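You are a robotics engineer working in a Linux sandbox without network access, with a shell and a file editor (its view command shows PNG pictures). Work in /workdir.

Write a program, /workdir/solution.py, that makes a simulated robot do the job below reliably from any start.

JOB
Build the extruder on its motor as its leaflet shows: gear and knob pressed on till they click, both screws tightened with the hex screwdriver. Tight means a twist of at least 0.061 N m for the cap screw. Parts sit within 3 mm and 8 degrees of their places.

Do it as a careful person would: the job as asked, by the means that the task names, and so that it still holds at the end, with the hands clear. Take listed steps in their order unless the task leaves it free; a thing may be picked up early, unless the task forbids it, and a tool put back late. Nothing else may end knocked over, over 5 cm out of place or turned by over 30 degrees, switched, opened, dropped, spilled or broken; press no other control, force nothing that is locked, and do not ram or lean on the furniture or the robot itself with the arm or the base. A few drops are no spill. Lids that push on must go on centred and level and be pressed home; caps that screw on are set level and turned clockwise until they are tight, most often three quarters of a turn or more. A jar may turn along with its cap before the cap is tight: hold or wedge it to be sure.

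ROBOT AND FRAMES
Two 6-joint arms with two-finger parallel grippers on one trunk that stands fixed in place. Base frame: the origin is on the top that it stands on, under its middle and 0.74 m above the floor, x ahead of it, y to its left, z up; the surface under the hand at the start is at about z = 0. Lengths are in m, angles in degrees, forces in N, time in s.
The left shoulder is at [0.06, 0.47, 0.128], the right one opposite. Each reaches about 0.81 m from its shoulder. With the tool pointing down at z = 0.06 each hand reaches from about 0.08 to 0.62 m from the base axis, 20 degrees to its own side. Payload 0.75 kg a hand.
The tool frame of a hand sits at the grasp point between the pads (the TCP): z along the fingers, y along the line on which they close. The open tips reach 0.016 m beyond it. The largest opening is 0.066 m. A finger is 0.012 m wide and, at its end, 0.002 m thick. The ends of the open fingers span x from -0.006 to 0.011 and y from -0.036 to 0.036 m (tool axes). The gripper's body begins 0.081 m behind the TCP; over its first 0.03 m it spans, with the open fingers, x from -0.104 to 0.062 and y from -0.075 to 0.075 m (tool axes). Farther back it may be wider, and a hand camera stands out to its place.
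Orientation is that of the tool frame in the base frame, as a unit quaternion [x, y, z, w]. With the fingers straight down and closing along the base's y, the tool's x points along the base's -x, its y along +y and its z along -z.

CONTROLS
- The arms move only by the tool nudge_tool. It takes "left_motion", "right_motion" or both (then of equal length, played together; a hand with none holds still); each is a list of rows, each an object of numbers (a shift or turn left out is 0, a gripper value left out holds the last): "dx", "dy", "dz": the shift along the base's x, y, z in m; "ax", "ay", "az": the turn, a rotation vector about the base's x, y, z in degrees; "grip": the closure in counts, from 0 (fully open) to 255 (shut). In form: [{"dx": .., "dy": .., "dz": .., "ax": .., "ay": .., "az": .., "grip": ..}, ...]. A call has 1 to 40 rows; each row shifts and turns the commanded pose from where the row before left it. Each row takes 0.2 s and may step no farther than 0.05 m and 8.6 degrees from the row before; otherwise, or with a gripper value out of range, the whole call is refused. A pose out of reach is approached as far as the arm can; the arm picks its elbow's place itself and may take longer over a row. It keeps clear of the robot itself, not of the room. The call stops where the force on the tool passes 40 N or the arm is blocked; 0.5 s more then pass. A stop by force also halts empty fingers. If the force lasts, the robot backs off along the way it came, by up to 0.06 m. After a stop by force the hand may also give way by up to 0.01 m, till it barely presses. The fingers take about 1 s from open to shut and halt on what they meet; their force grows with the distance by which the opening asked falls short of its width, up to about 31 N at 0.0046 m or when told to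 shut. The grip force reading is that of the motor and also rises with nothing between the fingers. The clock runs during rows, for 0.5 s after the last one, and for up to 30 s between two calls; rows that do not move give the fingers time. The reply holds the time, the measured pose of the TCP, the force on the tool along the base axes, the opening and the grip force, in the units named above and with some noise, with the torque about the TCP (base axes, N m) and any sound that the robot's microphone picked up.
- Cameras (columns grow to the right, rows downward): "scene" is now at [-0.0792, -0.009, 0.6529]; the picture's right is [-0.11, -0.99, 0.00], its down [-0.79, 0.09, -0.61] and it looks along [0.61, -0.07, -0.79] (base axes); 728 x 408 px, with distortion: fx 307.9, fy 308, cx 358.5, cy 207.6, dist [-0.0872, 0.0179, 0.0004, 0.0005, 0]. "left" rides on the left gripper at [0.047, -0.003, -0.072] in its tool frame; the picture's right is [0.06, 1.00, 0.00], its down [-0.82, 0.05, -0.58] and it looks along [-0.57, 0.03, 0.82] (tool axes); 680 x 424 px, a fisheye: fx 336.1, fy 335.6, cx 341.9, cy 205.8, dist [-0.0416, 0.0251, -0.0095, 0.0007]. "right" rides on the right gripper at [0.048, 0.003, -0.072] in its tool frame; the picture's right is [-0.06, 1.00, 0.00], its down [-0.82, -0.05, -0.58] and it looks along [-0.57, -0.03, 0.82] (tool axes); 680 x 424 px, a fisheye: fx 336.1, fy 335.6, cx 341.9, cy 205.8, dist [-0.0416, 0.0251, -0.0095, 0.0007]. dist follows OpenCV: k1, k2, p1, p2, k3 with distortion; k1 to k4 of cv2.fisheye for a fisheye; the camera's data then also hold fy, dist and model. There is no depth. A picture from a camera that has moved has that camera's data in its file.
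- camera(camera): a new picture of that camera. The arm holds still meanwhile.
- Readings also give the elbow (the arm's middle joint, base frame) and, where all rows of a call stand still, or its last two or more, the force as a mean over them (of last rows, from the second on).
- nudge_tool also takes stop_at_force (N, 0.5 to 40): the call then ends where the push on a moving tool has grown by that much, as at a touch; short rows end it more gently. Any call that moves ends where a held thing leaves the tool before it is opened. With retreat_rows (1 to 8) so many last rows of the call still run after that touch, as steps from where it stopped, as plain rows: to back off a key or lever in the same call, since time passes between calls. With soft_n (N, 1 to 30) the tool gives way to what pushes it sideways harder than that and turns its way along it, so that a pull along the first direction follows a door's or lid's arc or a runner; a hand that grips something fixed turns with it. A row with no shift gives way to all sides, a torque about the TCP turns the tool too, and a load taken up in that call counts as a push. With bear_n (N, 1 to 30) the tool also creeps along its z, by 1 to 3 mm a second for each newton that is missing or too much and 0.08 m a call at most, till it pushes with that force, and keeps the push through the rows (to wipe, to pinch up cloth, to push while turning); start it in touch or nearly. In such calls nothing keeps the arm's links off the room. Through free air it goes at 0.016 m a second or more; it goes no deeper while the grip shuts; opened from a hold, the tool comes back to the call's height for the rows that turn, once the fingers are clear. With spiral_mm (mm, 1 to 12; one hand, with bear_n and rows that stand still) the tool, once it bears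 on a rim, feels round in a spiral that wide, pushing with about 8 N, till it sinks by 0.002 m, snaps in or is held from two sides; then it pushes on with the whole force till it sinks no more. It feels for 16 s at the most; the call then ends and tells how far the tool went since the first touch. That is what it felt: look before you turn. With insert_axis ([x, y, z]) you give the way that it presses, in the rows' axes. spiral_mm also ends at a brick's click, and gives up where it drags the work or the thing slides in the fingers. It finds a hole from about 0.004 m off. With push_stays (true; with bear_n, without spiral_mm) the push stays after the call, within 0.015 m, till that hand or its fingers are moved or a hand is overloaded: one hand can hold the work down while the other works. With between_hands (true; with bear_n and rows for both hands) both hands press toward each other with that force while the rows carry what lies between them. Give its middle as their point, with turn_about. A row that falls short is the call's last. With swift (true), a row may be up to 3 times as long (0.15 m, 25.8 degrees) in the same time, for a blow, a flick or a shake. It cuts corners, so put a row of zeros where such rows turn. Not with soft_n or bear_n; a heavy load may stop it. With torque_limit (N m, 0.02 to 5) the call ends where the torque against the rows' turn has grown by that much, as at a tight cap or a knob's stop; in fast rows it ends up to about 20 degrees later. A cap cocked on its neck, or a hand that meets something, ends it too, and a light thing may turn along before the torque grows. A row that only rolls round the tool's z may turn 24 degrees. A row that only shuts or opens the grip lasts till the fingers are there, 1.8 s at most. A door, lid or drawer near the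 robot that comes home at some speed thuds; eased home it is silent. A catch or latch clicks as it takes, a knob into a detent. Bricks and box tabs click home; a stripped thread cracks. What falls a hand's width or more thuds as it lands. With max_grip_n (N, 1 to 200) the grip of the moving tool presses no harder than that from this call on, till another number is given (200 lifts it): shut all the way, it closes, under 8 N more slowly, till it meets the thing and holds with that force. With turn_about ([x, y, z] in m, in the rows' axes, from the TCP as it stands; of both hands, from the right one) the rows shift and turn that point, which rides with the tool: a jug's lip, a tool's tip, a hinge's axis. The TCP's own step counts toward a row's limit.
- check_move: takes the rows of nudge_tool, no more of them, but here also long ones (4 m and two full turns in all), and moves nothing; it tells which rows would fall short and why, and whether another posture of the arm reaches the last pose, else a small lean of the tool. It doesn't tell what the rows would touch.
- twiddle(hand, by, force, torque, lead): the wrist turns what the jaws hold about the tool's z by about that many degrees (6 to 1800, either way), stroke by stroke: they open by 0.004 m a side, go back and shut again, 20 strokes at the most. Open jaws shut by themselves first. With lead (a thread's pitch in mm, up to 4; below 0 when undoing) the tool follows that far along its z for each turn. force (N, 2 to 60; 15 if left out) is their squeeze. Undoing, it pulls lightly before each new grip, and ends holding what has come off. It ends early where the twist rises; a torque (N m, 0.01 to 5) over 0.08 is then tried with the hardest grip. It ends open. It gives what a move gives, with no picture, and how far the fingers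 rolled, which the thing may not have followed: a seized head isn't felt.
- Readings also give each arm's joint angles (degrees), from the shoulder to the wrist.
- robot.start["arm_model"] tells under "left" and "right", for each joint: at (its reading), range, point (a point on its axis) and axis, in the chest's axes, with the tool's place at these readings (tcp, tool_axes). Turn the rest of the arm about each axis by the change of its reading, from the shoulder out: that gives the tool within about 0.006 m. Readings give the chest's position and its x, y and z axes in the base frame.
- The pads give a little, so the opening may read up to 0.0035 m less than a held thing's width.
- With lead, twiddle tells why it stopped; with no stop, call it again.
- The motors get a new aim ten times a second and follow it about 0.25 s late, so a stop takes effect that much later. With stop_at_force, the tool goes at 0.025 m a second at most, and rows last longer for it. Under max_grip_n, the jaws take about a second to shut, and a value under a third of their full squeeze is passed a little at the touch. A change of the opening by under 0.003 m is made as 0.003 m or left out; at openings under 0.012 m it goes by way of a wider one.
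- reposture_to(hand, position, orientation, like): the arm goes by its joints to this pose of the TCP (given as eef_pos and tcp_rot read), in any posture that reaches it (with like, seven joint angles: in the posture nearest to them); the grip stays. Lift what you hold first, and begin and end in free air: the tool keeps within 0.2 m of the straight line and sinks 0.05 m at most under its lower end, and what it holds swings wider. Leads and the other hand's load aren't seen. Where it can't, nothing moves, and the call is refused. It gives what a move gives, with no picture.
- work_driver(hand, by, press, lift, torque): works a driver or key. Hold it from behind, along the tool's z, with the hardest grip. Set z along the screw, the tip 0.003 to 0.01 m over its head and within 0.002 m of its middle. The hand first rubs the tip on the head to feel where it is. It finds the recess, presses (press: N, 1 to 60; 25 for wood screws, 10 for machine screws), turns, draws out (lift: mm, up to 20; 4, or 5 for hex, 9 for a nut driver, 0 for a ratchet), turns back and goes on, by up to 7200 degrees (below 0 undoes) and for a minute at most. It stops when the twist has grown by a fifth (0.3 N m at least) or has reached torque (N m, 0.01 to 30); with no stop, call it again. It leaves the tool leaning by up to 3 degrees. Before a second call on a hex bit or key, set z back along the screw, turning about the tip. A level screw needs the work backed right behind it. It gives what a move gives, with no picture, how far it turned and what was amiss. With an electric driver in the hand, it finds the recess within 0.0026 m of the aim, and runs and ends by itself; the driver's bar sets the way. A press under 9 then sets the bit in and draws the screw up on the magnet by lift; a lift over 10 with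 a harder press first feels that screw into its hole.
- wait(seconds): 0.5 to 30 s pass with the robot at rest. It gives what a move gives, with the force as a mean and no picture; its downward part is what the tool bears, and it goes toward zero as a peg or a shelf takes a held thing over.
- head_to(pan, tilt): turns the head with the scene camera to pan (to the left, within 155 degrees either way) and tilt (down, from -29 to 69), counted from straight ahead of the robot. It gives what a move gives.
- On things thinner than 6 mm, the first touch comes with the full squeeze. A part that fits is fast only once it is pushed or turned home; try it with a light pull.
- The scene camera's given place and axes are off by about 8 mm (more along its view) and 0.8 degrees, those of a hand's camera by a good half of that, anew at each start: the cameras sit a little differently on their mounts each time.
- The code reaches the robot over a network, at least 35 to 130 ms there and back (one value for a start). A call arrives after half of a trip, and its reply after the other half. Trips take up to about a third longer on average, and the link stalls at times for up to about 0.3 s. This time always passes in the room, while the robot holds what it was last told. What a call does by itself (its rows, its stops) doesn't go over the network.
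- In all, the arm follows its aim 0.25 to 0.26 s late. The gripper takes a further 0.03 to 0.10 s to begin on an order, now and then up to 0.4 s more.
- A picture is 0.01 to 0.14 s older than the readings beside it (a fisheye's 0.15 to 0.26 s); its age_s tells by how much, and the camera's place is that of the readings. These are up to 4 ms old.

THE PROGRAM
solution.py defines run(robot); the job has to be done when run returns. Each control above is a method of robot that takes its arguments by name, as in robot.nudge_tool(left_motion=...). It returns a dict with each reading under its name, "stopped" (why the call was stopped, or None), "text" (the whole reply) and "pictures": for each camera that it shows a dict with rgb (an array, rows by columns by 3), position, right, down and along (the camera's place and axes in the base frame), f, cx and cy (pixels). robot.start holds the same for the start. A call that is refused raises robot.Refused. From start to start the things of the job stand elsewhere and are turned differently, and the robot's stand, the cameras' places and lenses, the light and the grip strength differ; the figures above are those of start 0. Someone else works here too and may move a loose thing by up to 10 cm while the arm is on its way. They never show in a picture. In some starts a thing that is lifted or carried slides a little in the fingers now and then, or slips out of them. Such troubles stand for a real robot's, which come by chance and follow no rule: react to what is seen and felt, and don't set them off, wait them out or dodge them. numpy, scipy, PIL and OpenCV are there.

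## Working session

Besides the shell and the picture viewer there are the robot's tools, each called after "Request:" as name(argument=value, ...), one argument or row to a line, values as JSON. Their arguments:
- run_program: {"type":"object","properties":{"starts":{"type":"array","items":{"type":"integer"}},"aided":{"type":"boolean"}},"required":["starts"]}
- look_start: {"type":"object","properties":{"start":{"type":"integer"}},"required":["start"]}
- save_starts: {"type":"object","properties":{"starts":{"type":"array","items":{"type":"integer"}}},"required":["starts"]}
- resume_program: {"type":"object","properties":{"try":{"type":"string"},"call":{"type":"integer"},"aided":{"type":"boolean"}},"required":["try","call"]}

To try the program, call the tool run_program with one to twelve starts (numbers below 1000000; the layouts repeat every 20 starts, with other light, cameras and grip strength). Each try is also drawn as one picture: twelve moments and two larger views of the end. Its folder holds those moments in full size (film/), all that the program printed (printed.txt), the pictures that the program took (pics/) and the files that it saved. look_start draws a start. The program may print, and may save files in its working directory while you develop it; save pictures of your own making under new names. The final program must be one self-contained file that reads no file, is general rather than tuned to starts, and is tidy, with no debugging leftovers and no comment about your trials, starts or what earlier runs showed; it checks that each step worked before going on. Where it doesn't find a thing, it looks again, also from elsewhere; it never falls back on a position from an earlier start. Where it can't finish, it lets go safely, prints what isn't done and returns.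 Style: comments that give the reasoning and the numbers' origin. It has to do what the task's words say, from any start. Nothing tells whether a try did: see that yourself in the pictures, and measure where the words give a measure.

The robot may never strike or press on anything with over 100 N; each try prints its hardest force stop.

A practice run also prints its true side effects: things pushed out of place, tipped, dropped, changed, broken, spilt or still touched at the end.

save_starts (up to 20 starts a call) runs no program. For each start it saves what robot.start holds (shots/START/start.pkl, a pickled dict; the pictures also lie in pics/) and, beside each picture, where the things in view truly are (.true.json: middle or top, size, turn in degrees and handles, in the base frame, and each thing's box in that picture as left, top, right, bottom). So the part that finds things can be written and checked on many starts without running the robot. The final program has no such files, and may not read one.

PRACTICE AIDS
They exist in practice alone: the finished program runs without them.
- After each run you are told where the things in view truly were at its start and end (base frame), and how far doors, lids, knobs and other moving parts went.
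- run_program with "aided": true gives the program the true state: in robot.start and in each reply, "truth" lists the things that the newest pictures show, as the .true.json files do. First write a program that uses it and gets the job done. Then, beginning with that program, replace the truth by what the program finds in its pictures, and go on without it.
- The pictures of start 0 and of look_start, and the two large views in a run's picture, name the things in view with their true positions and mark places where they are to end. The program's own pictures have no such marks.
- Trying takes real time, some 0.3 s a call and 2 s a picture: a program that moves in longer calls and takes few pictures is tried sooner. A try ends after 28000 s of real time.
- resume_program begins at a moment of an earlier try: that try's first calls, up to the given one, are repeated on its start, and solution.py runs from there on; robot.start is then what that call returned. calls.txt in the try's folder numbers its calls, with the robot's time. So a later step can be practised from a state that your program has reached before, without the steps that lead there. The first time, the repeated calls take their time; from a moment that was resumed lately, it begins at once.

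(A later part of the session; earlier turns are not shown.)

```bash
cd /workdir; cat src/55_chart.py src/60_cell.py
```

```text
# ---------------------------------------------------------------------------------------------
# The table from above: where things of a colour may lie, and what stands in the way
# ---------------------------------------------------------------------------------------------

CELL = 2.0
CELLS = np.stack(np.meshgrid(np.arange(0, 780, CELL), np.arange(-640, 640, CELL), [4.0], indexing='ij'), -1)[:, :, 0]
LEVELS = np.arange(20, 281, 20)      # obstacles are stacked up from slabs that end at these heights


def disc(diameter):
    return cv2.getStructuringElement(cv2.MORPH_ELLIPSE, (int(diameter / CELL) | 1,) * 2)


def areas(mask):
    """For each cell, the area of the blob that it belongs to."""
    _, labels, stats, _ = cv2.connectedComponentsWithStats(np.uint8(mask))
    return stats[labels, cv2.CC_STAT_AREA] * CELL ** 2 * (labels > 0)


class Chart:
    """A picture laid flat on the table, with the things that are already known left out."""

    def __init__(self, view, known, longest=50):
        into = inverse(view.camera.at)
        pixels, covered = np.float32(view.project(moved(into, CELLS))), np.zeros_like(view.free)
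        for thing in known:
            covered |= view.silhouette(thing.shape, into @ thing.at)
        covered = cv2.dilate(cv2.remap(covered, pixels, None, cv2.INTER_NEAREST), disc(10)) > 0
        shown, tint = view.shows(pixels) & ~covered, cv2.remap(view.tint(), pixels, None, cv2.INTER_LINEAR)
        self.view, self.tint = view, tint * shown[..., None]
        # The bearing is as grey as the table, but its narrow bright and dark rings show in any shadow.
        high, low = (cv2.morphologyEx(tint[..., 2].copy(), kind, disc(10)) for kind in (cv2.MORPH_CLOSE, cv2.MORPH_OPEN))
        self.ringed = np.clip(4 * (high - low) - 0.2, 0, 1) * shown * (length(tint[..., :2]) < 0.2)
        # Yellow tape runs along the table, farther than the longest yellow thing that may lie there.
        # What is between its colour and the table's is plain.
        tape = cv2.morphologyEx(np.uint8(likeness(self.tint, YELLOW) > -0.5), cv2.MORPH_OPEN, np.ones((int(longest / CELL), 1), np.uint8))
        self.tape, self.paint = CELLS[tape > 0][:, :2], np.median(tint[tape > 0], axis=0) if tape.any() else np.array(YELLOW)
        unexplained = self.tint - self.painted(self.tint) * cv2.dilate(tape, np.ones((41, 7), np.uint8))[..., None]
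        colourful, bright = length(unexplained[..., :2]) > 0.17, unexplained[..., 2]
        self.tint = self.tint * (colourful | (bright > 0.08) | (bright < -0.22))[..., None]
        # Shadows are up to a third darker than the table.
        self.filled = ndimage.binary_fill_holes(cv2.morphologyEx(np.uint8(colourful | (bright > 0.13) | (bright < -0.42)), cv2.MORPH_CLOSE, disc(10)))
        self.filled = cv2.morphologyEx(np.uint8(self.filled & ~covered), cv2.MORPH_OPEN, disc(7))
        # A leaflet is over 110 mm wide, unlike a part that has fallen against it.
        wide = cv2.morphologyEx(self.filled, cv2.MORPH_OPEN, np.ones((int(26 / CELL), int(110 / CELL)), np.uint8))
        self.bulk = areas(wide) + areas(cv2.morphologyEx(self.filled - wide, cv2.MORPH_OPEN, disc(26)))

    def painted(self, tint):
        """The mixtures of tape and table that come nearest to these tints."""
        return self.paint * np.clip(tint @ self.paint / (self.paint @ self.paint), 0, 1.5)[..., None]

    def taped(self, spot):
        """Which pixels of the picture show nothing but tape and table, if the tape runs by that spot."""
        tint = self.view.tint()
        return (length((tint - self.painted(tint))[..., :2]) < 0.1) & np.any(length(self.tape - spot) < 25)

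    def spots(self, thing):
        """The places that have a blob of the thing's colour and size, the likeliest first.
        A loose part lies by itself, and neither on anything as big as a leaflet nor back among the leaflets' stands."""
        like = self.ringed if thing.shape is BEARING else (likeness(self.tint, thing.colour) + 1) / 2
        around = like
        if thing.shape.radius < 60:
            like = like * (self.bulk < 30000) * (CELLS[..., 0] < 620)
            around = np.maximum(like, 0.5 * np.float32(self.filled))
        inner, outer = (int(side / CELL) | 1 for side in (1.2 * thing.shape.radius, 2.8 * thing.shape.radius + 6))
        ring = (cv2.blur(around, (outer, outer)) * outer ** 2 - cv2.blur(around, (inner, inner)) * inner ** 2) / (outer ** 2 - inner ** 2)
        # Far to the sides lie the next kits and the parked hands, so blobs there come last.
        response, spots = (cv2.blur(like, (inner, inner)) - 2 * ring) / (1 + (length(CELLS - (250, 0, 0)) / 460) ** 6), []
        while response.max() > 0.05 and len(spots) < 10:
            near = length(CELLS - CELLS[np.unravel_index(response.argmax(), response.shape)]) / (thing.shape.radius + 6)
            spots.append(np.average(CELLS[near < 1], axis=0, weights=like[near < 1])[:2])
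            response[near < 1.4] = 0
        return spots

    def distances(self):
        """For each level, how far each cell is from anything that high. No small part is over 20 mm
        high, nothing of the next kit over 60 mm, and the leaflets lean back by 1 in 2."""
        behind = np.zeros(self.bulk.shape)
        for row in range(1, len(behind)):
            behind[row] = (behind[row - 1] + CELL) * (self.bulk[row] > 30000) if row * CELL < 300 else \
                np.where((self.bulk[row] > 30000) | (behind[row - 1] > 20), behind[row - 1] + CELL, 0)
        heights = np.maximum(np.maximum(20 * self.filled, 60 * ((self.bulk > 0) & (self.bulk < 30000))), 2 * behind)
        spans = lambda mask: CELL * cv2.distanceTransform(np.uint8(mask), cv2.DIST_L2, 5)
        return np.stack([spans(heights <= level - 20) - spans(heights > level - 20) for level in LEVELS], -1)


# ---------------------------------------------------------------------------------------------
# The work place: looking at things and getting about between them
# ---------------------------------------------------------------------------------------------

ROUND = 15      # a round part looks the same at any yaw; holds on it are tried in these steps
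SLIDE = (0.8, 0.1, 0.8, 0.3, 7.0, 0.3)      # how a part may slide between the pads,
SWING = (6.0, 0.3, 6.0, 0.5, 38.0, 0.5)     # and how at the worst


class Thing(Frame):
    """Something on the table, which looks the same after each period of yaw. A fit must score the
    least to count, which is about two thirds of what the thing scores in a close picture. Its heart
    is the middle of its coloured bulk. It is upset once it may have tumbled."""

    def __init__(self, cell, name, shape, colour, least, period=360):
        super().__init__(cell.world, None, np.eye(4), np.zeros(6))
        self.name, self.shape, self.colour, self.least, self.period = name, shape, colour, least, period
        self.known, self.seated, self.upset, self.heart = False, False, False, shape.middle
        cell.things.append(self)

    def lying(self, spot, yaw, rest):
        """Its pose on the table with its heart over the spot, tipped by the rest's turn."""
        tipped = upright(0, 0, 0, yaw) @ pose(rotation=turn(rest))
        low = 0.0 if not np.any(rest) and self.shape is not SPRING else moved(tipped, self.shape.corners)[:, 2].min()
        return pose((*(spot - moved(tipped, self.heart)[:2]), -low)) @ tipped

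    def lay(self, spot, spread, yaw=0.0, yaw_spread=90.0, rest=(0, 0, 0), propped=False):
        """Supposes it to lie so, on the table alone or propped up on something."""
        self.put(None, self.lying(spot, yaw, rest), np.zeros(6))
        slopes = carried(pose(self.heart, self.local[:3, :3].T))
        level = (2, 8, 8) if propped else (0.4, 1.5, 1.5) if np.any(rest) else (0.05, 0.1, 0.1)
        self.world.cov[self.slot, self.slot] = slopes @ np.diag(np.square([spread, spread, *level, yaw_spread])) @ slopes.T

    def shown_by(self, fit):
        return fit.score >= self.least and fit.count >= 25

    def forget(self):
        self.put(None, np.eye(4), np.zeros(6))
        self.known = self.seated = False


def hand_pose(point, yaw, lean):
    """Fingers down, then leant towards the hand's camera, which at yaw 0 is on the side of -x."""
    return upright(*point, yaw) @ pose(rotation=turn((0, -lean, 0))) @ DOWN


def spaced(extent, step):
    """Values a step apart that come within half a step of anything up to that extent from zero."""
    count = int(round(extent / step))
    return np.arange(-count, count + 1) * step


class Cell:
    def __init__(self, robot):
        self.robot, self.world, self.things = robot, World(), []
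        self.arms = [Arm(robot, self.world, hand) for hand in ('right', 'left')]
        self.head = Frame(self.world, None, np.eye(4), np.zeros(6))
        self.eye = Frame(self.world, self.head, np.eye(4), (6, 6, 9, 0.7, 0.7, 0.7))
        self.scene = self.distances = None

    def known(self):
        """The things whose places are known, but for those in a hand."""
        return [thing for thing in self.things if thing.known and all(thing is not arm.load for arm in self.arms)]

    # Looking

    def look(self, arm):
        view = arm.picture()
        arm.mask_fingers(view)
        return view

    def look_down(self):
        """A picture of the whole work area from the head, with the arms out of the way."""
        for arm in self.arms:
            self.park(arm)
        self.robot.head_to(pan=0, tilt=66)
        self.robot.wait(seconds=0.5)
        self.scene = View(self.robot.camera(camera='scene')['pictures']['scene'], self.eye)
        self.head.local = self.scene.told

    def map_obstacles(self):
        self.distances = Chart(self.scene, self.known()).distances()

    def paint(self, view, thing):
        """The thing's colour in the picture, scaled so that it sums to 1 over a silhouette full of it.
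        Grey is no guide, as shadows have it too."""
        if thing.colour is GREY:
            return None
        at, like = inverse(view.camera.at) @ thing.at, likeness(view.tint(), thing.colour)
        if thing.shape is SCREW:
            # Dark patches that are wider than a screw say nothing for it or against it.
            size = int(10 * view.focal[0] / length(moved(at, SCREW.middle))) | 1
            like[cv2.morphologyEx(np.uint8(like > -0.5), cv2.MORPH_OPEN, np.ones((size, size), np.uint8)) > 0] = 0
        return like * view.free / np.float32(max(np.sum(view.silhouette(thing.shape, at) & view.free), 30))

    def search(self, view, thing, paint=None, screens=(), shifts=(0,)):
        """Fits the thing to the picture, trying as widely as its pose is in doubt, at these shifts along its z."""
        into = inverse(view.camera.at)
        expected, shape = into @ thing.at, thing.shape
        sight = unit(moved(expected, shape.middle))
        others = [(other.shape, into @ other.at) for other in self.things if other.known and other is not thing
                  and length(np.cross(moved(into @ other.at, other.shape.middle), sight)) < other.shape.radius + shape.radius]
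        others += [(screen, into @ at) for screen, at in screens]
        points, pixels, _, _ = view.outline(shape, expected, others)
        if len(points) < 8:
            return Fit(expected)
        middle = points.mean(0)
        sight, about = moved(expected, middle), carried(pose(-middle))
        doubt = self.world.doubt(thing, view.camera) + 0.04 * np.eye(6)
        doubt[:3, :3] += np.outer(*[shape.blur * inverse(expected)[:3, 3]] * 2) * (not thing.seated)
        centred, along = about @ doubt @ about.T, unit(sight) @ expected[:3, :3]
        deep = np.sqrt(along @ centred[:3, :3] @ along)
        reach = 2.5 * view.focal[0] / length(sight) * np.sqrt(np.trace(centred[:3, :3]) - deep ** 2)
        spin = np.diag([1.0, 1.0, float(thing.period > ROUND)])
        variances, axes = np.linalg.eigh(spin @ doubt[3:, 3:] @ spin)
        changed = lambda change: expected @ pose(middle) @ twist(change) @ pose(-middle)

        def tries(way, extent):
            # The fit pulls in from some 3 pixels off, so the starts lie 6 pixels apart.
            shift = view.project(moved(changed(way), points)) - pixels
            return np.outer(spaced(extent, 6 / length(shift - shift.mean(0)).max()), way)

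        ways = [tries(np.r_[0, 0, 0, axis], min(2 * np.sqrt(abs(variance)), thing.period / 2 if abs(axis[2]) > 0.9 else 180))
                for variance, axis in zip(variances, axes.T)] + [tries(np.r_[along, 0, 0, 0], 2 * deep)]
        starts = [changed(sum(changes)) @ pose((0, 0, z)) for changes in product(*ways) for z in shifts]
        return view.find(shape, starts, np.linalg.inv(doubt), reach, others, paint)

    def learn(self, view, thing, fit):
        """Takes in the fit if the picture bears it out."""
        if thing.shown_by(fit):
            self.world.learn(thing, view.camera, fit, thing.shape.blur)
        return thing.shown_by(fit)

    def measure(self, view, thing):
        """Learns the thing's pose from the picture. A seated part that isn't where it was may have been
        turned on its pin, and is sought more widely."""
        fit = self.search(view, thing, None if thing.seated else self.paint(view, thing))
        if thing.seated and fit.score < thing.least and fit.count >= 25:
            before = self.world.cov.copy()
            thing.loosen(np.multiply(thing.play, (1.5, 1.5, 1, 1, 1, 5)))
            fit = self.search(view, thing)
            if fit.score < thing.least + 0.1:
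                self.world.cov = before
                return False
        return self.learn(view, thing, fit)

    def measure_load(self, view, arm):
        """Learns how the part lies in the fingers. If it fits worse than it did, and much better in
        another pose, it has slid, most likely downwards. Bare metal mirrors what is round it, and
        white lies in the hand's shadow, so those colours don't count."""
        part, screens = arm.load, [(finger_solids(arm.held + 2.5), arm.tips.at)]
        paint = 0.4 * self.paint(view, part) if part.shape in (BODY, LEVER, SCREW, KNOB, DRIVER) else None
        view, down = view.unmasked(), np.r_[arm.grip.at[2, :3] * (1, 0, 1), 0, 0, 0]
        fit = self.search(view, part, paint, screens)
        for wider, margin in ((SLIDE, 0.1), (SWING, 0.2)):
            if part.shown_by(fit) and arm.last_fit and fit.merit() > arm.last_fit.merit() - 0.1:
                break
            before = self.world.cov.copy()
            if part.shape is DRIVER and wider is SWING:
                # Its long handle can't swing far between the pads, but it can slide a long way.
                other, margin = self.search(view, part, paint, screens, range(-33, 0, 3)), 0.1
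                arm.grip.loosen(SLIDE, 15 * down)
            else:
                arm.grip.loosen(wider, 2.5 * down)
                other = self.search(view, part, paint, screens)
            if part.shown_by(other) and other.merit([fit]) > fit.merit([other]) + margin:
                note('SLID', part.name, twist_of(inverse(part.at) @ view.camera.at @ other.at), fit.score, other.score)
                fit = other
            else:
                self.world.cov = before
        if not part.shown_by(fit):
            return False
        if part.shape is DRIVER and arm.last_fit:
            # From one picture to the next, its shift along its length is good to 0.2 mm.
            slide = (inverse(arm.last_fit.at) @ fit.at)[2, 3]
            if abs(slide) > 0.6:
                note('SLIDE', slide)
                part.local, arm.slid = part.local @ pose((0, 0, slide)), arm.slid + slide
        # It looks the same in every picture, so its errors don't average out: its edge points
        # count as 12, and its apparent width as good to 0.75 mm only.
        self.world.learn(part, view.camera, fit, 0.75 / part.shape.size[1], 12 / fit.count)
        arm.last_fit = fit
        return True

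    def observe(self, arm, things, view=None):
        """Learns from a picture, as a rule a new one, about these things and the one in the fingers.
        Gives those that it bore out."""
        view = view or self.look(arm)
        seen = [arm.load] if arm.load and self.measure_load(view, arm) else []
        return seen + [thing for thing in things if thing is not arm.load and self.measure(view, thing)]

    # Keeping clear

    def clearance(self, points, but=(), margins=0.0):
        """How near the points, less their margins, come to any known thing."""
        nearest, margins = 50.0, np.broadcast_to(margins, len(points))
        for thing in self.known():
            if thing not in but:
                local = moved(inverse(thing.at), points)
                near = length(local - thing.shape.middle) - margins < thing.shape.radius + nearest
                if near.any():
                    nearest = min(nearest, (thing.shape.distance(local[near]) - margins[near]).min())
        return nearest

    def room(self, points, margins=0.0):
        """How near they come to whatever else the head's last picture showed."""
        if self.distances is None:
            return 50.0
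        cells = np.clip(np.round((points - CELLS[0, 0])[:, :2] / CELL), 0, np.array(CELLS.shape[:2]) - 1).astype(int)
        return (np.maximum(self.distances[tuple(cells.T)], points[:, 2:] - LEVELS).min(1) - margins).min()

    def viewpoint(self, point, distance, yaw=0.0, lean=0.0, arms=None):
        """Brings a hand to a free pose, so far from the point, in which its camera sees the point past
        the fingertips. The yaw wished for counts from the direction in which the arm reaches."""
        options = []
        for arm in arms or self.arms:
            sight = unit(-(inverse(arm.tips.at) @ arm.camera.at)[:3, 3])
            away = np.asarray(point) - SHOULDERS[arm.hand]
            for more_yaw, other_lean, farther in product(range(-180, 180, 20), range(-20, 70, 10), (0, 50)):
                tips = hand_pose(point, np.degrees(np.arctan2(away[1], away[0])) + yaw + more_yaw, other_lean) @ pose(-(distance + farther) * sight)
                options.append((strain(arm.hand, tips @ inverse(TIPS)) + (more_yaw / 60) ** 2 + ((other_lean - lean) / 20) ** 2
                                + farther / 15 + length(away) / 200, arm, tips))
        for cost, arm, tips in sorted(options, key=lambda option: option[0]):
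            points = moved(tips, hand_points(OPEN))
            if cost < np.inf and min(self.clearance(points), self.room(points), points[:, 2].min()) > 22:
                self.travel(arm, arm.tips, tips, lowest=75)      # over the next kit's things, some of which hardly show
                arm.open_to(OPEN)
                return arm
        return None

    def travel(self, arm, frame, goal, lowest=45.0, alone=True):
        """Up, across and down again, and no higher than it takes to clear everything, so that
        nothing could fall far. The other arm gets out of the way first."""
        for other in self.arms * alone:
            if other is not arm:
                self.park(other)
        start, points = frame.at, moved(inverse(arm.chain.at) @ arm.tips.at, hand_points(arm.width)[::3])
        if arm.load:
            points = np.r_[points, moved(inverse(arm.chain.at) @ arm.load.at, arm.load.shape.corners)]
        other = cKDTree(np.concatenate([moved(other.tips.at, hand_points(other.width)) for other in self.arms if other is not arm]))
        for height in np.arange(min(start[2, 3], goal[2, 3], 320), 330, 15):
            ends = [raised(at, max(0.0, height - at[2, 3])) for at in (start, goal)]
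            first, last = (arm.joints_at(frame, at) for at in ends)
            gap = twist_of(inverse(ends[0]) @ ends[1])
            across = [first + s * (last - first) for s in eased(max(length(gap[:3]) / 28, np.abs(last - first).max() / 7))]
            swept = [moved(tool_at(arm.hand, joints + arm.chain.errors(joints)), points) for joints in [first] + across]
            if min(at[:, 2].min() for at in swept) > lowest and all(self.clearance(at) > 14 and self.room(at) > 8 and other.query(at)[0].min() > 25 for at in swept):
                break
        up, down = (arm.line(frame, a, b, 20) if length((a - b)[:3, 3]) > 1 else [] for a, b in ((start, ends[0]), (ends[1], goal)))
        arm.lead = np.zeros(6)
        arm.follow(up + across + down)
        arm.recall()

    def park(self, arm):
        """High up at its own side, out of the other arm's way and the head's sight."""
        goal = hand_pose((200, np.sign(SHOULDERS[arm.hand][1]) * 330, 290), 0, 0)
        if length((goal - arm.tips.at)[:3, 3]) > 40:
            self.travel(arm, arm.tips, goal, lowest=100, alone=False)
```

```bash
cd /workdir; cat src/65_kit.py
```

```text
# ---------------------------------------------------------------------------------------------
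# The kit, and finding its things
# ---------------------------------------------------------------------------------------------

# Where the fingers can pinch a part: the point between the pads, the part's axis along which they
# close, its width there, and how far the fingertips reach past the point.
Pinch = namedtuple('Pinch', 'point line width depth')
LINES = {'x': turn((0, 0, 90)), 'y': np.eye(3), 'z': turn((90, 0, 0))}
DEEP, SHALLOW, SIDE = 89.0, 119.0, 85.0      # where the hands pinch the driver's handle, from its tip


class Part(Thing):
    """A loose part. Its seat is a pose in its base's frame; it meets its pin or hole at the entry
    height over that, and is let go at the drop height. Seated, it can turn by the swing. It is put in
    with one of the pinches and leans; the spare pinches serve to move it about. The rests are the
    turns by which it may lie tipped on the table."""

    def __init__(self, cell, name, shape, colour, least, period, base, seat, entry, pinches, spare=(),
                 leans=range(-48, 49, 12), drop=0.0, proud=0.0, swing=0.0, rests=((0, 90, 0),)):
        super().__init__(cell, name, shape, colour, least, period)
        self.base, self.seat, self.entry, self.drop, self.proud = base, seat, entry, drop, proud
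        self.pinches, self.spare, self.leans = pinches, spare, leans
        self.play, self.rests = (0.4, 0.4, 0.15, 0.2, 0.2, swing), [(0, 0, 0), *rests]
        self.propped = False      # whether it is also sought leaning on something
        self.repose = 90 if shape in (SCREW, DRIVER) else 0      # its tilt when laid down, as these two can't stand

    def turns(self):
        """The turns that leave it looking the same."""
        return [upright(0, 0, 0, yaw) for yaw in range(0, 360, self.period)]

    def goals(self):
        """The poses in its base's frame that it may end in. The spring may also go in rolled about its
        own axis; the driver goes back facing as it did, as long as that is known."""
        rolls = (0, -8, -14) if self.shape is SPRING else (0,)
        turns = [np.eye(4)] if self.shape is DRIVER and not self.upset else self.turns()
        return [self.seat @ pose(rotation=turn((roll, 0, 0))) @ each for roll in rolls for each in turns]


class Kit(Cell):
    def __init__(self, robot):
        super().__init__(robot)
        self.motor = motor = Thing(self, 'motor', MOTOR, GREY, 0.5)
        self.holder = Thing(self, 'holder', HOLDER, GREY, 0.4)
        # Lying on a flat, the driver's handle has to be pinched across its corners, and may roll between the pads.
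        self.driver = Part(self, 'driver', DRIVER, YELLOW, 0.28, 60, self.holder, pose((0, 0, 4.6)), 38.5,
                           [Pinch((0, 0, SIDE), 'x', 23.7, 12), Pinch((0, 0, SIDE), 'y', 26.5, 12)], leans=(-71, -75), drop=6)
        self.driver.play, self.driver.heart = (0.5, 0.5, 0.3, 2, 2, 15), np.array([0, 0, 103.0])      # it leans and turns in its wide hole
        self.body = body = Part(self, 'body', BODY, RED, 0.45, 360, motor, pose((0, 0, PLATE)), SHAFT - PLATE,
                                [Pinch((-23.3, 0, 14), 'y', 58.8, 8), Pinch((-23.3, -17, 15), 'x', 12.3, 6)],
                                swing=1.2, rests=[(0, -90, 0), (0, 161, 0), (90, 0, 0), (-90, 0, 0)])
        self.bush = Part(self, 'bush', BUSH, YELLOW, 0.4, ROUND, motor, pose((HOLE, -HOLE, FLOOR)), PIN - FLOOR, [Pinch((0, 0, 11), 'y', 11.2, 6)])
        self.lever = lever = Part(self, 'lever', LEVER, BLUE, 0.42, 360, motor, upright(HOLE, -HOLE, FLOOR, 0.5), 16.1,
                                  [Pinch((0, 0, 10), 'x', 18.2, 2.6), Pinch((0, 42, 8), 'x', 11.9, 4)], [Pinch((0, 25, 6.3), 'z', 12.6, 4)],
                                  swing=2.5, rests=[(0, 180, 0), (-4, 90, 0), (-33, -84, 0)])
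        self.spring = Part(self, 'spring', SPRING, YELLOW, 0.28, 180, body, pose((4.8, 21.3, 11.1)), 11.7, [Pinch((0, 0, 0), 'y', 11.0, 2)], drop=2.5, swing=2.0)
        self.gear = Part(self, 'gear', GEAR, YELLOW, 0.28, ROUND, motor, pose((0, 0, FLOOR + 1.4)), SHAFT - FLOOR - 1.4,
                         [Pinch((0, 0, 11), 'y', 18.2, 3.5)], [Pinch((0, 0, 8), 'y', 18.2, 4)], drop=2, proud=2.5)
        self.bearing = Part(self, 'bearing', BEARING, GREY, 0.48, ROUND, lever, pose((-23.5, 2.6, 6.3)), 9.1, [Pinch((0, 0, 5), 'y', 22.4, 2.3)], drop=3.7)
        self.cover = Part(self, 'cover', COVER, WHITE, 0.5, 360, motor, pose((0, 0, WALL)), SHAFT - WALL,
                          [Pinch((16.9, 9, 10.5), 'y', 29.5, 4), Pinch((16.9, 14, 10.5), 'x', 5.9, 4)], [Pinch((20, 0, 2.1), 'y', 58.8, 6)],
                          swing=1.2, rests=[(0, 192.6, 0)])
        self.screws = [Part(self, 'screw', SCREW, BLACK, 0.3, ROUND, motor, pose((-HOLE, y, THREAD)), LID - THREAD,
                            [Pinch((0, 0, 33), 'y', 7.7, 4.5)], leans=range(-48, 61, 12), drop=3.7, rests=[(0, 86.6, 0)]) for y in (-HOLE, HOLE)]
        self.knob = Part(self, 'knob', KNOB, GREEN, 0.3, ROUND, motor, pose((0, 0, LID + 2.2)), SHAFT - LID - 2.2,
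                         [Pinch((0, 0, 10), 'y', 27.0, 3)], [Pinch((0, 0, 7), 'y', 27.0, 4)], drop=1, proud=1.7)
        self.inspected = []      # spots, each with the part found there or None

    def marks(self):
        """What shows best where the assembly is."""
        return [self.motor] + [part for part in (self.cover, self.body, self.lever) if part.seated]

    # The fixed things

    def find_fixture(self, thing):
        """Tries the dark blobs in the head's picture till one has the thing's edges. The right one
        scores about 0.8, the others and the wrong way round under 0.6."""
        view, leads = self.scene, []
        for spot in Chart(view, self.known()).spots(thing):
            for yaw in range(0, 360, 90):
                thing.lay(spot, 10, yaw, 22)
                fit = self.search(view, thing)
                # The driver's yellow handle stands at one end of its holder.
                handle = view.silhouette(DRIVER, fit.at) > 0
                extra = likeness(view.tint()[handle], YELLOW).mean() if thing is self.holder and handle.any() else 0.0
                leads.append((fit.score + 0.2 * extra, fit.at))
            if max(lead[0] for lead in leads) > 0.7:
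                break
        merit, at = max(leads, key=lambda lead: lead[0], default=(0, None))
        note('fixture', thing.name, np.sort([lead[0] for lead in leads])[::-1][:6], len(leads))
        if merit < 0.58:
            raise Setback(f'the {thing.name} is not in sight')
        at = self.eye.at @ at
        thing.lay(moved(at, thing.shape.middle)[:2], 12, yaw_of(at), 3)
        thing.known = True

    def survey(self):
        """Finds motor and holder, and lets each hand measure itself against the motor."""
        for thing in self.things:
            thing.forget()
        self.look_down()
        self.find_fixture(self.motor)
        self.find_fixture(self.holder)
        self.driver.put(self.holder, self.driver.seat, self.driver.play)
        for screw, y in zip(self.screws, SOCKETS):
            screw.put(self.holder, pose((0, y, 4)), (0.3, 0.3, 0.2, 1, 1, 0))
        for thing in (self.driver, *self.screws):
            thing.known = True
        self.map_obstacles()
        for arm in self.arms[::-1]:
            self.calibrate(arm)
        for thing in (self.motor, self.holder):
            fit = self.search(self.scene, thing)
            if fit.score > 0.3:
                self.world.learn(thing, self.eye, fit, 0.02)
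        note('eye', twist_of(self.eye.local), 'motor', twist_of(self.motor.at), 'holder', twist_of(self.holder.at))

    def measure_fingers(self, arm, view):
        """Learns where the fingertips are from the camera. Their straight edges fit nearly as well
        some way too near or too far, so many distances are tried and the score must be high."""
        at = inverse(arm.camera.at) @ arm.tips.at
        starts = [pose(depth * unit(at[:3, 3])) @ at for depth in range(-24, 25, 3)]
        fit = view.find(finger_edges(arm.width), starts, np.linalg.inv(self.world.doubt(arm.tips, arm.camera) + 0.04 * np.eye(6)), 70)
        note('   fingers', fit.score, twist_of(inverse(at) @ fit.at))
        if fit.score > 0.83:
            self.world.learn(arm.tips, arm.camera, fit)
        return fit.score > 0.83

    def measure_motor(self, view):
        """While the arm's errors are unknown, a fit may cling to the base plate alone, with a score under
        0.6 instead of 0.65 to 0.8. So it is tried again, tipped each way about that plate."""
        motor, fit = self.motor, self.search(view, self.motor)
        expected, prior = inverse(view.camera.at) @ motor.at, np.linalg.inv(self.world.doubt(motor, view.camera) + 0.04 * np.eye(6))
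        for _ in range(2):
            starts = [fit.at @ pose(rotation=turn((a, b, 0))) for a, b in product((-3, 0, 3), repeat=2)]
            fit = max([fit] + [view.fit(MOTOR, at, expected, prior, (), WIDE) for at in starts], key=lambda fit: fit.score)
        note('   motor', fit.score)
        if not self.learn(view, motor, fit):
            return False
        ends = [view.find(MOTOR_MARKS, [fit.at @ upright(0, 0, 0, yaw)], 25 * np.eye(6), 0).score for yaw in (0, 180)]
        note('   ends', ends)
        if ends[1] > ends[0] + 0.15:
            motor.turn_by(upright(0, 0, 0, 180))
        return True

    def calibrate(self, arm):
        """Looks at the motor from several sides, which shows how the joints and the camera's mount err."""
        arm.forget()
        fingers, seen = False, []
        for distance, yaw, lean in ((155, 0, 0), (125, -90, 0), (125, 90, 0), (115, 0, 35)):
            if self.viewpoint(moved(self.motor.at, (0, 0, 45)), distance, yaw, lean, [arm]):
                view = arm.picture()
                fingers |= self.measure_fingers(arm, view)
                arm.mask_fingers(view)
                seen.append(self.measure_motor(view))
        if sum(seen) < max(2, len(seen) - 1) or not fingers:
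            raise Setback(f'the {arm.hand} hand could not make out the motor and its own fingers')

    # The loose parts

    def overviews(self):
        """Pictures to seek a part in: the head's, then the hands' from behind the motor and the holder,
        which hide some of the table from the head, and from all over the work area."""
        for _ in range(2):
            self.look_down()
            self.map_obstacles()
            yield self.scene
        hidden = [(*(1.2 * moved(thing.at, thing.shape.middle)[:2]), 0) for thing in (self.motor, self.holder)]
        for point in hidden + [(x, y, 0) for y in (0, -160, 160, -320, 320) for x in (170, 300, 430)]:
            arm = self.viewpoint(point, 150, lean=-10)
            if arm:
                yield self.look(arm)

    def go_round(self, part, yaws=(0, 80, -80)):
        """Brings a hand to see the part from one side after another."""
        for yaw in yaws:
            arm = self.viewpoint(moved(part.at, part.shape.middle), 70 + part.shape.radius, yaw, lean=10)
            if arm:
                yield arm

    def confirm(self, part, *yaws):
        """Whether the part is where it is thought to be."""
        around = [self.holder] if part.parent is self.holder else self.marks() if part.parent else []
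        return any(part in self.observe(arm, [thing for thing in around if thing is not part] + [part]) for arm in self.go_round(part, *yaws))

    def find(self, part):
        if not (part.known and part.parent and self.confirm(part)):
            last_spot = part.known and moved(part.at, part.heart)[:2]
            part.upset = part.upset or bool(part.parent)
            part.forget()
            if last_spot is False or not self.inspect(part, last_spot):
                self.locate(part)
            if part.upset and part in (self.gear, self.knob):
                self.tell_ends(part)

    def chart(self, view, part):
        return Chart(view, self.known(), 110 if part is self.driver else 50)

    def locate(self, part):
        """Visits the likely spots till the part is found at one. Each time round it may lie in more ways."""
        def order(spot):
            found = [what for where, what in self.inspected if length(where - spot) < 12]
            return 1 if not found else 0 if found[-1] is part else 2

        for _ in range(3):
            visited = []
            for view in self.overviews():
                for spot in sorted(self.chart(view, part).spots(part), key=order)[:5]:
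                    if sum(length(spot - other) < 20 for other in visited) < 1 + (view is not self.scene):
                        visited.append(spot)
                        if self.inspect(part, spot):
                            return self.map_obstacles()
            part.upset, part.propped = True, part.upset
        raise Unfinished(f'the {part.name} is nowhere to be seen')

    def weigh(self, chart, part, spot, rest):
        """How well the part, lying so, accounts for the blob of its colour at that spot: first with 0 if its
        edges aren't there, then with 0 only if the blob has another shape."""
        view = chart.view
        part.lay(spot, 2 + part.shape.radius / 10, rest=rest)
        fit = self.search(view, part, self.paint(view, part))
        # Blur spreads a colour by up to two pixels either way.
        taken, blob = view.silhouette(part.shape, fit.at), likeness(view.tint(), part.colour) * view.free > 0
        core, rim, around = (grow(taken, np.ones((size, size), np.uint8)) > 0 for grow, size in ((cv2.erode, 3), (cv2.dilate, 5), (cv2.dilate, 17)))
        filled = np.sum(blob & core) / max(1, np.sum(core & (view.free > 0) | blob & around & ~rim & ~chart.taped(spot)))
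        note('   lead', part.name, rest, fit.score, filled)
        merit = (filled + 0.5 * fit.score) * (filled > 0.62 or part.colour is GREY)
        return merit * part.shown_by(fit), merit, part, rest, fit

    def inspect(self, part, spot):
        """Takes a close look at the blob nearest to a spot, since the part may have been moved by 10 cm, and at
        the spot itself. Tipped, a part can show so few edges that other things have them too, so then it
        is also looked at from the side."""
        arm = self.viewpoint((*spot, 5), 85, lean=-10)
        if not arm:
            return False
        chart = self.chart(self.look(arm), part)
        near = min(chart.spots(part), key=lambda other: length(other - spot), default=np.full(2, np.inf))
        for place in [near] * bool(length(near - spot) < 110) + [spot] * bool(length(near - spot) > 15):
            found = self.recognise(chart, part, place)
            part.known = found is part and (tilt_of(part.at) < 5 or self.confirm(part, (80, -80)))
            self.inspected.append((place, found if part.known or found is not part else None))
            if found is part:
                break
        return part.known

    def recognise(self, chart, part, spot):
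        """Which loose part of this one's colour fits best at the spot, if any does. If it is this one, its pose is learnt."""
        view = chart.view
        kinds = [part] + [other for other in self.things if other.colour is part.colour and not other.known and other.shape is not part.shape]
        leads = [self.weigh(chart, each, spot, rest) for each in kinds for rest in (each.rests if part.upset else each.rests[:1])]
        sure, merit, found, rest, fit = max(leads, key=lambda lead: lead[:2])
        if found is not part or not (sure or merit and part.propped):
            return found if sure else None
        at = view.camera.at @ fit.at

        def refit(more_yaw):
            part.lay(moved(at, part.heart)[:2], 5, yaw_of(at @ pose(rotation=turn(rest).T)) + more_yaw, 4, rest, not sure)
            return self.search(view, part, self.paint(view, part))

        # With the wrong tilt, a square part may well have been fitted a quarter turn off.
        best = 0 if sure else max(range(0, part.period, 90), key=lambda yaw: refit(yaw).score)
        return part if self.learn(view, part, refit(best)) else None

    def tell_ends(self, part):
        """From above, gear and knob look much the same either way up. So both ways are tried on close
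        pictures from low down and all round."""
        flip, lead = pose(part.heart) @ pose(rotation=turn((0, 180, 0))) @ pose(-part.heart), 0.0
        for yaw in (0, 120, -120):
            arm = self.viewpoint(moved(part.at, part.heart), 50, yaw, lean=20)
            if arm:
                view, fits = self.look(arm), []
                for _ in range(2):
                    fits.append(self.search(view, part))
                    part.turn_by(flip)
                lead += fits[1].merit(fits) - fits[0].merit(fits)
                note('  ends', part.name, [round(fit.score, 2) for fit in fits], [fit.count for fit in fits], lead)
        if lead > 0:
            part.turn_by(flip)
```

```bash
cd /workdir; cat src/70_handle.py
```

```text
# ---------------------------------------------------------------------------------------------
# Taking parts and putting them in
# ---------------------------------------------------------------------------------------------

# A way to hold a part: the fingertips' pose in the part's frame, how far they reach past the point
# that they pinch, the part's width there, and by what turn they come at it askew.
Hold = namedtuple('Hold', 'cost arm tips depth width skew', defaults=[(0, 0, 0)])
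SKEWS = ((0, 0, 0), (10, 0, 0), (-10, 0, 0), (0, 0, 22), (0, 0, -22))      # little enough for the squeeze to undo
FREE_SPOTS = list(product((170, 220, 270), range(-160, 161, 40)))      # near the middle, where both arms work well
# Where to try a part that sticks, across and along the closing line. Across it the camera can't well
# tell a part that lies aside from one that lies deeper in the fingers.
PROBES = ((0, 0), (0, 0), (0.8, 0), (-0.8, 0), (0, 0), (0, 0.7), (0, -0.7), (1.5, 0), (-1.5, 0), (0, 0))


def cheapest(options):
    return min(options, key=lambda option: option[0])


def hand_at(tips, width):
    """Points on the hand, and a margin for each: the fingertips are placed within a millimetre or two, the rest less well."""
    points = hand_points(min(width, OPEN))
    return moved(tips, points), 0.04 * length(points)


def holding(arm, pinch, flip, lean, skew=(0, 0, 0)):
    tips = pose(pinch.point, LINES[pinch.line]) @ hand_pose((0, 0, 0), flip, lean) @ pose(rotation=turn(skew)) @ pose((0, 0, pinch.depth))
    return Hold(0.0, arm, tips, pinch.depth, pinch.width, skew)


class Handler(Kit):
    def carrier(self, part):
        return next((arm for arm in self.arms if arm.load is part), None)

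    def jostle(self):
        """After a touch the seated parts may lie anywhere in their play."""
        for part in self.things:
            if part.seated:
                part.fade(0.6, part.play)

    # Planning

    def awkward(self, arm, tips, width, but=(), rise=40.0, slack=0.0):
        """The cost of having the fingers there at that opening, and of coming down from so much higher."""
        cost = max(strain(arm.hand, raised(tips, z) @ inverse(TIPS)) for z in (0, rise))
        if cost == np.inf:
            return cost
        points, margins = hand_at(tips, width)
        gap, room = self.clearance(points, but, margins) + slack, self.room(points, margins)
        if gap < -0.5 or (points[:, 2] - margins).min() < 0.5:
            return np.inf
        # The head's picture tells only roughly what else is in the way, so that rules nothing out.
        return cost + 6 / (gap + 1) ** 2 + 40 / (max(room, 0) + 4) ** 2 + max(-room, 0) / 2 + (tilt_of(tips @ DOWN) / 28) ** 2

    def putting(self, part, hold):
        """The cost of putting the part in with this hold, and the pose that suits the hold best. Once the
        part is in the hand, the fingers may brush past things."""
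        return cheapest((self.awkward(hold.arm, raised(part.base.at @ goal, part.drop) @ hold.tips, hold.width + 3, [part],
                                      part.entry + 15, 0.7 * (hold.arm.load is part)), goal) for goal in part.goals())

    def holds(self, part):
        """The ways to hold the part, each with the cost of putting it in so. Putting asks for more
        precision than taking, and counts for more."""
        holds = []
        for arm, (rank, pinch), flip, lean in product(self.arms, enumerate(part.pinches), (0, 180)[:1 + (part.period == 360)], part.leans):
            hold = holding(arm, pinch, flip, lean)
            # Leant that way, the camera looks down the screw and its head hides its shank.
            blind = part.shape is SCREW and lean < 0
            holds.append(hold._replace(cost=1.7 * self.putting(part, hold)[0] + 0.7 * rank + 5 * blind))
        return sorted(holds, key=lambda hold: hold.cost)

    def grabs(self, part):
        """The ways to get hold of the part only to move it. Those from its top are best, as they let
        the hand set it down the right way up."""
        grabs = []
        for pinch, flip, lean, skew in product((*part.pinches, *part.spare), (0, 180)[:1 + (part.period == 360)], range(-180, 180, 8), SKEWS):
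            hold = holding(None, pinch, flip, lean, skew)
            if part.shape.distance(moved(hold.tips, both_sides(FINGER_POINTS[::3], min(pinch.width + 12, OPEN)))).min() > 0.5:
                cost = abs(tilt_of(hold.tips @ DOWN) - part.repose) / 7 + 3 * any(skew)
                grabs += [hold._replace(cost=cost, arm=arm) for arm in self.arms]
        return sorted(grabs, key=lambda hold: hold.cost)

    def taking(self, part, holds, at):
        """The best of these holds on the part if it lies at that pose. Fingers that would touch the
        table may take it a little higher up."""
        best = holds[0]._replace(cost=np.inf)
        for hold, turned in product(holds, part.turns()):
            tips = at @ turned @ hold.tips
            # The fingers point more down than up, and close along a nearly level line.
            if hold.cost < best.cost and tips[2, 2] < -0.2 and abs(tips[2, 1]) < 0.3:
                points, margins = hand_at(tips, hold.width + 12)
                lift = max(0.0, 0.6 - (points[:, 2] - margins).min())
                cost = hold.cost + lift / 2 + self.awkward(hold.arm, raised(tips, lift), hold.width + 12, [part]) if lift < 5 else np.inf
                if cost < best.cost:
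                    best = hold._replace(cost=cost, tips=inverse(at) @ raised(tips, lift))
        return best

    @staticmethod
    def present_hold(arm):
        return Hold(0.0, arm, inverse(arm.load.at) @ arm.tips.at, 0.0, arm.held)

    # Taking

    def fetch(self, part):
        """Finds the part and takes it in a hold that serves to put it in. If there is no good one where
        it lies, it is first moved to a better place on the table."""
        holds = self.holds(part)
        if holds[0].cost == np.inf:
            raise Setback(f'there is no room to put the {part.name} in')
        for count in range(5):
            self.find(part)
            direct = self.taking(part, holds, part.at)
            note('PLAN', part.name, direct.arm.hand, direct.cost, 'best put', holds[0].cost, 'lean', tilt_of(direct.tips @ DOWN), 'tilt', tilt_of(part.at))
            if direct.cost < (np.inf if count or part.parent else holds[0].cost + 7):
                return self.take(part, direct)
            grab = self.taking(part, self.grabs(part), part.at)
            note('GRAB', grab.arm.hand, grab.cost, grab.skew, 'from top', tilt_of(grab.tips @ DOWN), 'tilt', tilt_of(part.at @ grab.tips @ DOWN))
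            self.set_down(self.take(part, grab), holds, anyhow=count == 2)
        raise Setback(f'no hold serves for the {part.name}')

    def take(self, part, hold):
        """Comes down on the part in stages, looking again at each, and lifts it."""
        if hold.cost == np.inf:
            raise Setback(f'the fingers cannot get at the {part.name}')
        arm, sockets = hold.arm, [self.holder] * (part.parent is self.holder)
        goal = lambda height: raised(part.at @ hold.tips, height)
        top = moved(part.at, part.shape.corners)[:, 2].max() - goal(0)[2, 3] + 7
        self.travel(arm, arm.tips, goal(top + 25), alone=not self.carrier(part))
        arm.open_to(min(hold.width + 12, OPEN))
        for near in (False, True):
            if near:
                arm.move(arm.tips, goal(top + 3))
                arm.settle(arm.tips, goal(top), 1.0)
            if part not in self.observe(arm, sockets + [part]):
                raise Setback(f'the {part.name} is not where it was')
        if top > 28:
            arm.move(arm.tips, goal(15))
        for gain in (0.7, 0.5, 0.5, 0.4):
            # A stroke's run-up goes up to 4 mm aside, so it is made clear of the part's top if that is near.
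            miss = arm.stroke(arm.tips, goal(0), top if 15 < top <= 28 else 15)
            if np.all(np.abs(twist_of(inverse(goal(0)) @ arm.tips.at)[:3]) < (1.3, 1.6, 1.0)):
                break
            arm.lead = arm.lead + gain * miss
        self.observe(arm, [part])
        self.grasp(part, hold)
        arm.rise(25 + 0.75 * part.entry * bool(sockets) + 10 * (part is self.driver))
        self.observe(arm, [])
        note('held', twist_of(arm.grip.local), arm.width)
        return arm

    def grasp(self, part, hold):
        """Shuts the fingers, which stand round the part. A hand that held it before lets go."""
        arm, giver = hold.arm, self.carrier(part)
        pinch = pose((0, 0, -hold.depth))
        square = hold.tips @ pinch @ pose(rotation=turn(hold.skew).T)
        off = twist_of(inverse(part.at @ square) @ arm.tips.at @ pinch)
        arm.open_to(0)
        note('took', part.name, off, 'width', arm.width)
        # The pads give by up to 3.5 mm.
        if not -4 < arm.width - hold.width < 2:
            message = f'the fingers shut to {arm.width:.1f} mm on the {part.name}'
            arm.open_to(min(max(arm.width, hold.width) + 12, OPEN))
            if not part.parent:
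                # It has tumbled, or it is something else.
                part.upset, part.known = True, False
                self.inspected.append((moved(part.at, part.heart)[:2], None))
            raise Setback(message)
        if giver:
            giver.load = None
            giver.open_to(hold.width + 14)
        # The squeeze centres the part and sets it square to the pads.
        arm.grip.put(arm.tips, pinch, (0.6, 0.25, 0.5, 0.5, 1.2, 0.5))
        part.put(arm.grip, inverse(square @ twist(off * (1, 0, 1, 0, 1, 0))), np.zeros(6))
        arm.load, arm.held, arm.last_fit, part.seated = part, hold.width, None, False

    # Putting down

    def lower(self, arm, frame, level):
        """Goes straight down in short steps till the frame is at that level or meets something, which
        shows as lag and a growing push. Gives how far above the level it ended."""
        aimed, push = frame.at[2, 3], 0.0
        while frame.at[2, 3] > level + 0.6 and aimed > level - 3:
            step = min(3.2, max(aimed - level, 1.5))
            push, aimed = 0.8 * push + arm.sink(frame, step), aimed - step
            if push > 4 and frame.at[2, 3] - aimed > 1.5 or frame.at[2, 3] - aimed > 6:
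                break
        note('  lower', frame.at[2, 3] - level, 'lag', frame.at[2, 3] - aimed, 'push', push)
        return frame.at[2, 3] - level

    def let_go(self, arm, wider):
        top = moved(arm.load.at, arm.load.shape.corners)[:, 2].max()
        arm.load = None
        arm.open_to(min(arm.held + wider, OPEN))
        arm.rise(max(35, top + 15 - arm.tips.at[2, 3]))
        arm.open_to(OPEN)

    def set_down(self, arm, holds=(), anyhow=False):
        """Puts the part in the fingers on a free spot of the table, as nearly the right way up as the
        hand can turn it, and where these holds can take it again. Or anyhow, in any pose that it can
        reach, so that a move that leads nowhere isn't repeated for ever."""
        part, hold = arm.load, self.present_hold(arm)
        gaps = [min(self.clearance(points), self.room(points)) for points in np.array([[(*spot, 5.0)] for spot in FREE_SPOTS])]
        spots = [FREE_SPOTS[i] for i in np.argsort(-np.minimum(gaps, 50) + 0.05 * length(np.array(FREE_SPOTS) - (190, 0)))[:3]]
        # Tipped about this axis, the part lets the fingers point more steeply down.
        axis, options = unit(np.cross(hold.tips[:3, 2], (0, 0, -1)) + 0.01 * hold.tips[:3, 1] * (1, 1, 0)), []
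        tilts = (0, 25, 45, 65, 80 if part is self.cover else 90, 135, 180)      # at 90 the cover would stay standing on its edge
        for spot, yaw, tilt in product(spots, range(0, 360, 30), tilts):
            at = part.lying(spot, yaw, tilt * axis)
            # If the hand is in the way, the part has to fall the last bit.
            cost, fall = cheapest((self.awkward(arm, raised(at, fall) @ hold.tips, hold.width + 8, [part]) + fall / 2, fall) for fall in (0, 4, 9, 16, 30))
            options.append((cost + (100 * np.random.random() if anyhow else abs(tilt - part.repose) / 2.5), raised(at, fall), at))
        options = sorted(options, key=lambda option: option[0])[:24]
        cost, goal, at = cheapest((cost + (min(self.taking(part, holds, at).cost / 2, 12) if holds else 0), goal, at) for cost, goal, at in options)
        note('DOWN', cost, twist_of(at)[:3], 'tilt', tilt_of(at), 'fall', (goal - at)[2, 3], 'hand', tilt_of(goal @ hold.tips @ DOWN))
        self.travel(arm, part, raised(goal, 30))
        self.observe(arm, [])
        arm.move(part, raised(goal, 10))
        self.lower(arm, part, goal[2, 3])
        self.let_go(arm, 8)
        part.put(None, at, np.zeros(6))
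        part.upset = part.upset or tilt_of(at) > 1 or (goal - at)[2, 3] > 5

    def insert(self, arm):
        """Lines the part up just over its pin or hole and lowers it. Where it sticks it is raised a
        little, measured and lined up anew, and from the third time on a little to one side or another."""
        part = arm.load
        marks = [self.holder] if part is self.driver else self.marks()
        cost, goal = self.putting(part, self.present_hold(arm))
        if cost == np.inf:
            self.set_down(arm)
            raise Setback(f'the {part.name} has turned too far in the fingers')
        seat = lambda height: raised(part.base.at @ goal, height)
        high = max(part.entry + 15, (SHAFT + 8 - seat(0)[2, 3]) * (part is not self.driver))
        self.travel(arm, part, seat(high))
        arm.grip.loosen((0.3, 0.05, 0.3, 0.1, 0.7, 0.1))
        if marks[0] not in self.observe(arm, marks) and part.shape.radius > 30:
            # A broad part hides the motor, which is then seen past its side.
            arm.move(part, min((pose(side * arm.tips.at[:3, 1]) @ part.at for side in (60, -60)),
                               key=lambda at: stretch(arm.hand, at @ inverse(part.at) @ arm.tips.at)))
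            self.observe(arm, marks)
            arm.move(part, seat(high))
        self.check_hold(arm, seat(0))
        arm.move(part, seat(part.entry + 8))
        arm.settle(part, seat(part.entry + 2.5), 1.0)
        hover = part.entry + 2.5
        for count, probe in enumerate(PROBES):
            self.observe(arm, marks)
            self.check_hold(arm, seat(0))
            note('grip', twist_of(arm.grip.local), 'doubt', np.sqrt(np.diag(self.world.doubt(part, part.base))))
            aside = upright(0, 0, 0, yaw_of(arm.tips.at @ DOWN))[:3, :2] @ probe
            arm.settle(part, pose(aside) @ seat(hover), 0.35 if part.shape is SCREW else 0.6, 8 if hover > part.entry else 5)
            left = self.slide_in(arm, seat)
            note('lowered', twist_of(inverse(seat(0)) @ part.at))
            self.jostle()
            if left < min(4.0, (part.entry - part.drop) / 3.5):
                break
            deep = part.drop + left < part.entry - 7 and count % 3 != 2 and part.shape is not SCREW
            hover = part.drop + left + 2.5 if deep else part.entry + 2.5
            arm.rise(seat(hover + 2)[2, 3] - part.at[2, 3], 4)
            arm.grip.loosen((0.15, 0.03, 0.15, 0.1, 1.0 if part.shape is SCREW else 2.0, 0.1))
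            arm.stroke(part, seat(hover), 5)
        else:
            if part is not self.driver:
                self.set_down(arm)      # to be taken afresh
            raise Setback(f'the {part.name} does not go in')
        self.let_go(arm, 3)
        self.check_seat(arm, part, raised(goal, part.proud), marks)

    def check_seat(self, first, part, goal, marks):
        """A seated part is measured within a millimetre of its place, though from some sides the edges
        round it mislead the fit. One that has stuck on the way is sought there, to be taken again."""
        for arm in chain([first], self.go_round(part)):
            part.put(part.base, goal, np.add(part.play, (0, 0, 0.85, 0, 0, 0)))
            part.seated = part is not self.driver
            seen = part in self.observe(arm, marks + [part])
            off = (part.local - goal)[:3, 3]
            note('placed', part.name, twist_of(inverse(goal) @ part.local), seen)
            if seen and length(off[:2]) < 1.3 and off[2] < 1.6:
                return
        part.put(part.base, raised(goal, part.entry / 3), (3, 3, part.entry / 3, 5, 5, 2 * part.play[5]))
        part.seated = False
        raise Setback(f'the {part.name} is not in its place')

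    def check_hold(self, arm, goal):
        """A part that has swung round in the fingers needs a new plan."""
        if length(twist_of(inverse(goal) @ arm.load.at)[3:]) > 9:
            raise Setback(f'the {arm.load.name} has turned in the fingers')

    def learn_height(self, part, height, spread):
        """Takes in that the part in the fingers is so high over the table."""
        at = inverse(self.motor.at) @ part.at
        at[2, 3], up = height, np.r_[at[2, :3], 0, 0, 0] / spread
        self.world.learn(part, self.motor, Fit(at, information=np.outer(up, up)), 0.0)

    def slide_in(self, arm, seat):
        """Lowers the part in the fingers. Gives how far above its drop height it stuck. A screw that
        misses its hole gives way in the fingers with hardly a push, so it is looked at on the way."""
        part = arm.load
        if part.shape is SCREW:
            left, view = self.lower(arm, part, seat(part.entry - 4)[2, 3]), self.look(arm)
            if not self.in_hole(view, seat(part.entry)[:3, 3]) or left > 2.2:
                # Its tip is on the cover, which settles how far it is from the camera.
                arm.grip.loosen(SLIDE, np.r_[2 * arm.grip.at[2, :3], 0, 0, 0])
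                self.learn_height(part, LID - 0.2, 0.15)
                self.measure(view, self.cover)
                self.measure_load(view, arm)
                note('  on cover at', twist_of(inverse(seat(0)) @ part.at), 'grip', twist_of(arm.grip.local))
                return part.entry - part.drop
        left = self.lower(arm, part, seat(part.drop)[2, 3])
        if part is self.driver and left < 4:
            # If it has missed its hole, it has pivoted and gone down beside the holder.
            arm.grip.loosen(SLIDE)
            if not self.observe(arm, []) or length((part.at - seat(0))[:2, 3]) > 6:
                return part.entry - part.drop
        return left

    @staticmethod
    def in_hole(view, mouth):
        """Whether a screw's dark shank hides the white cover just behind that hole, but not just before it."""
        front = 4.1 * unit((view.camera.at[:3, 3] - mouth) * (1, 1, 0))
        points = mouth + np.array([-front, front])[:, None] + np.outer((-0.25, 0, 0.25), np.cross(front, (0, 0, 1)))
        pixels = np.float32(view.project(moved(inverse(view.camera.at), points)))
        behind, before = cv2.remap(view.tint(), pixels, None, cv2.INTER_LINEAR)[..., 2].mean(1)
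        note('  in hole?', behind, before)
        return behind < -0.5 < before

    def install(self, part, prepare=None):
        if prepare and not self.carrier(part):
            prepare()
        self.insert(self.carrier(part) or self.fetch(part))
```

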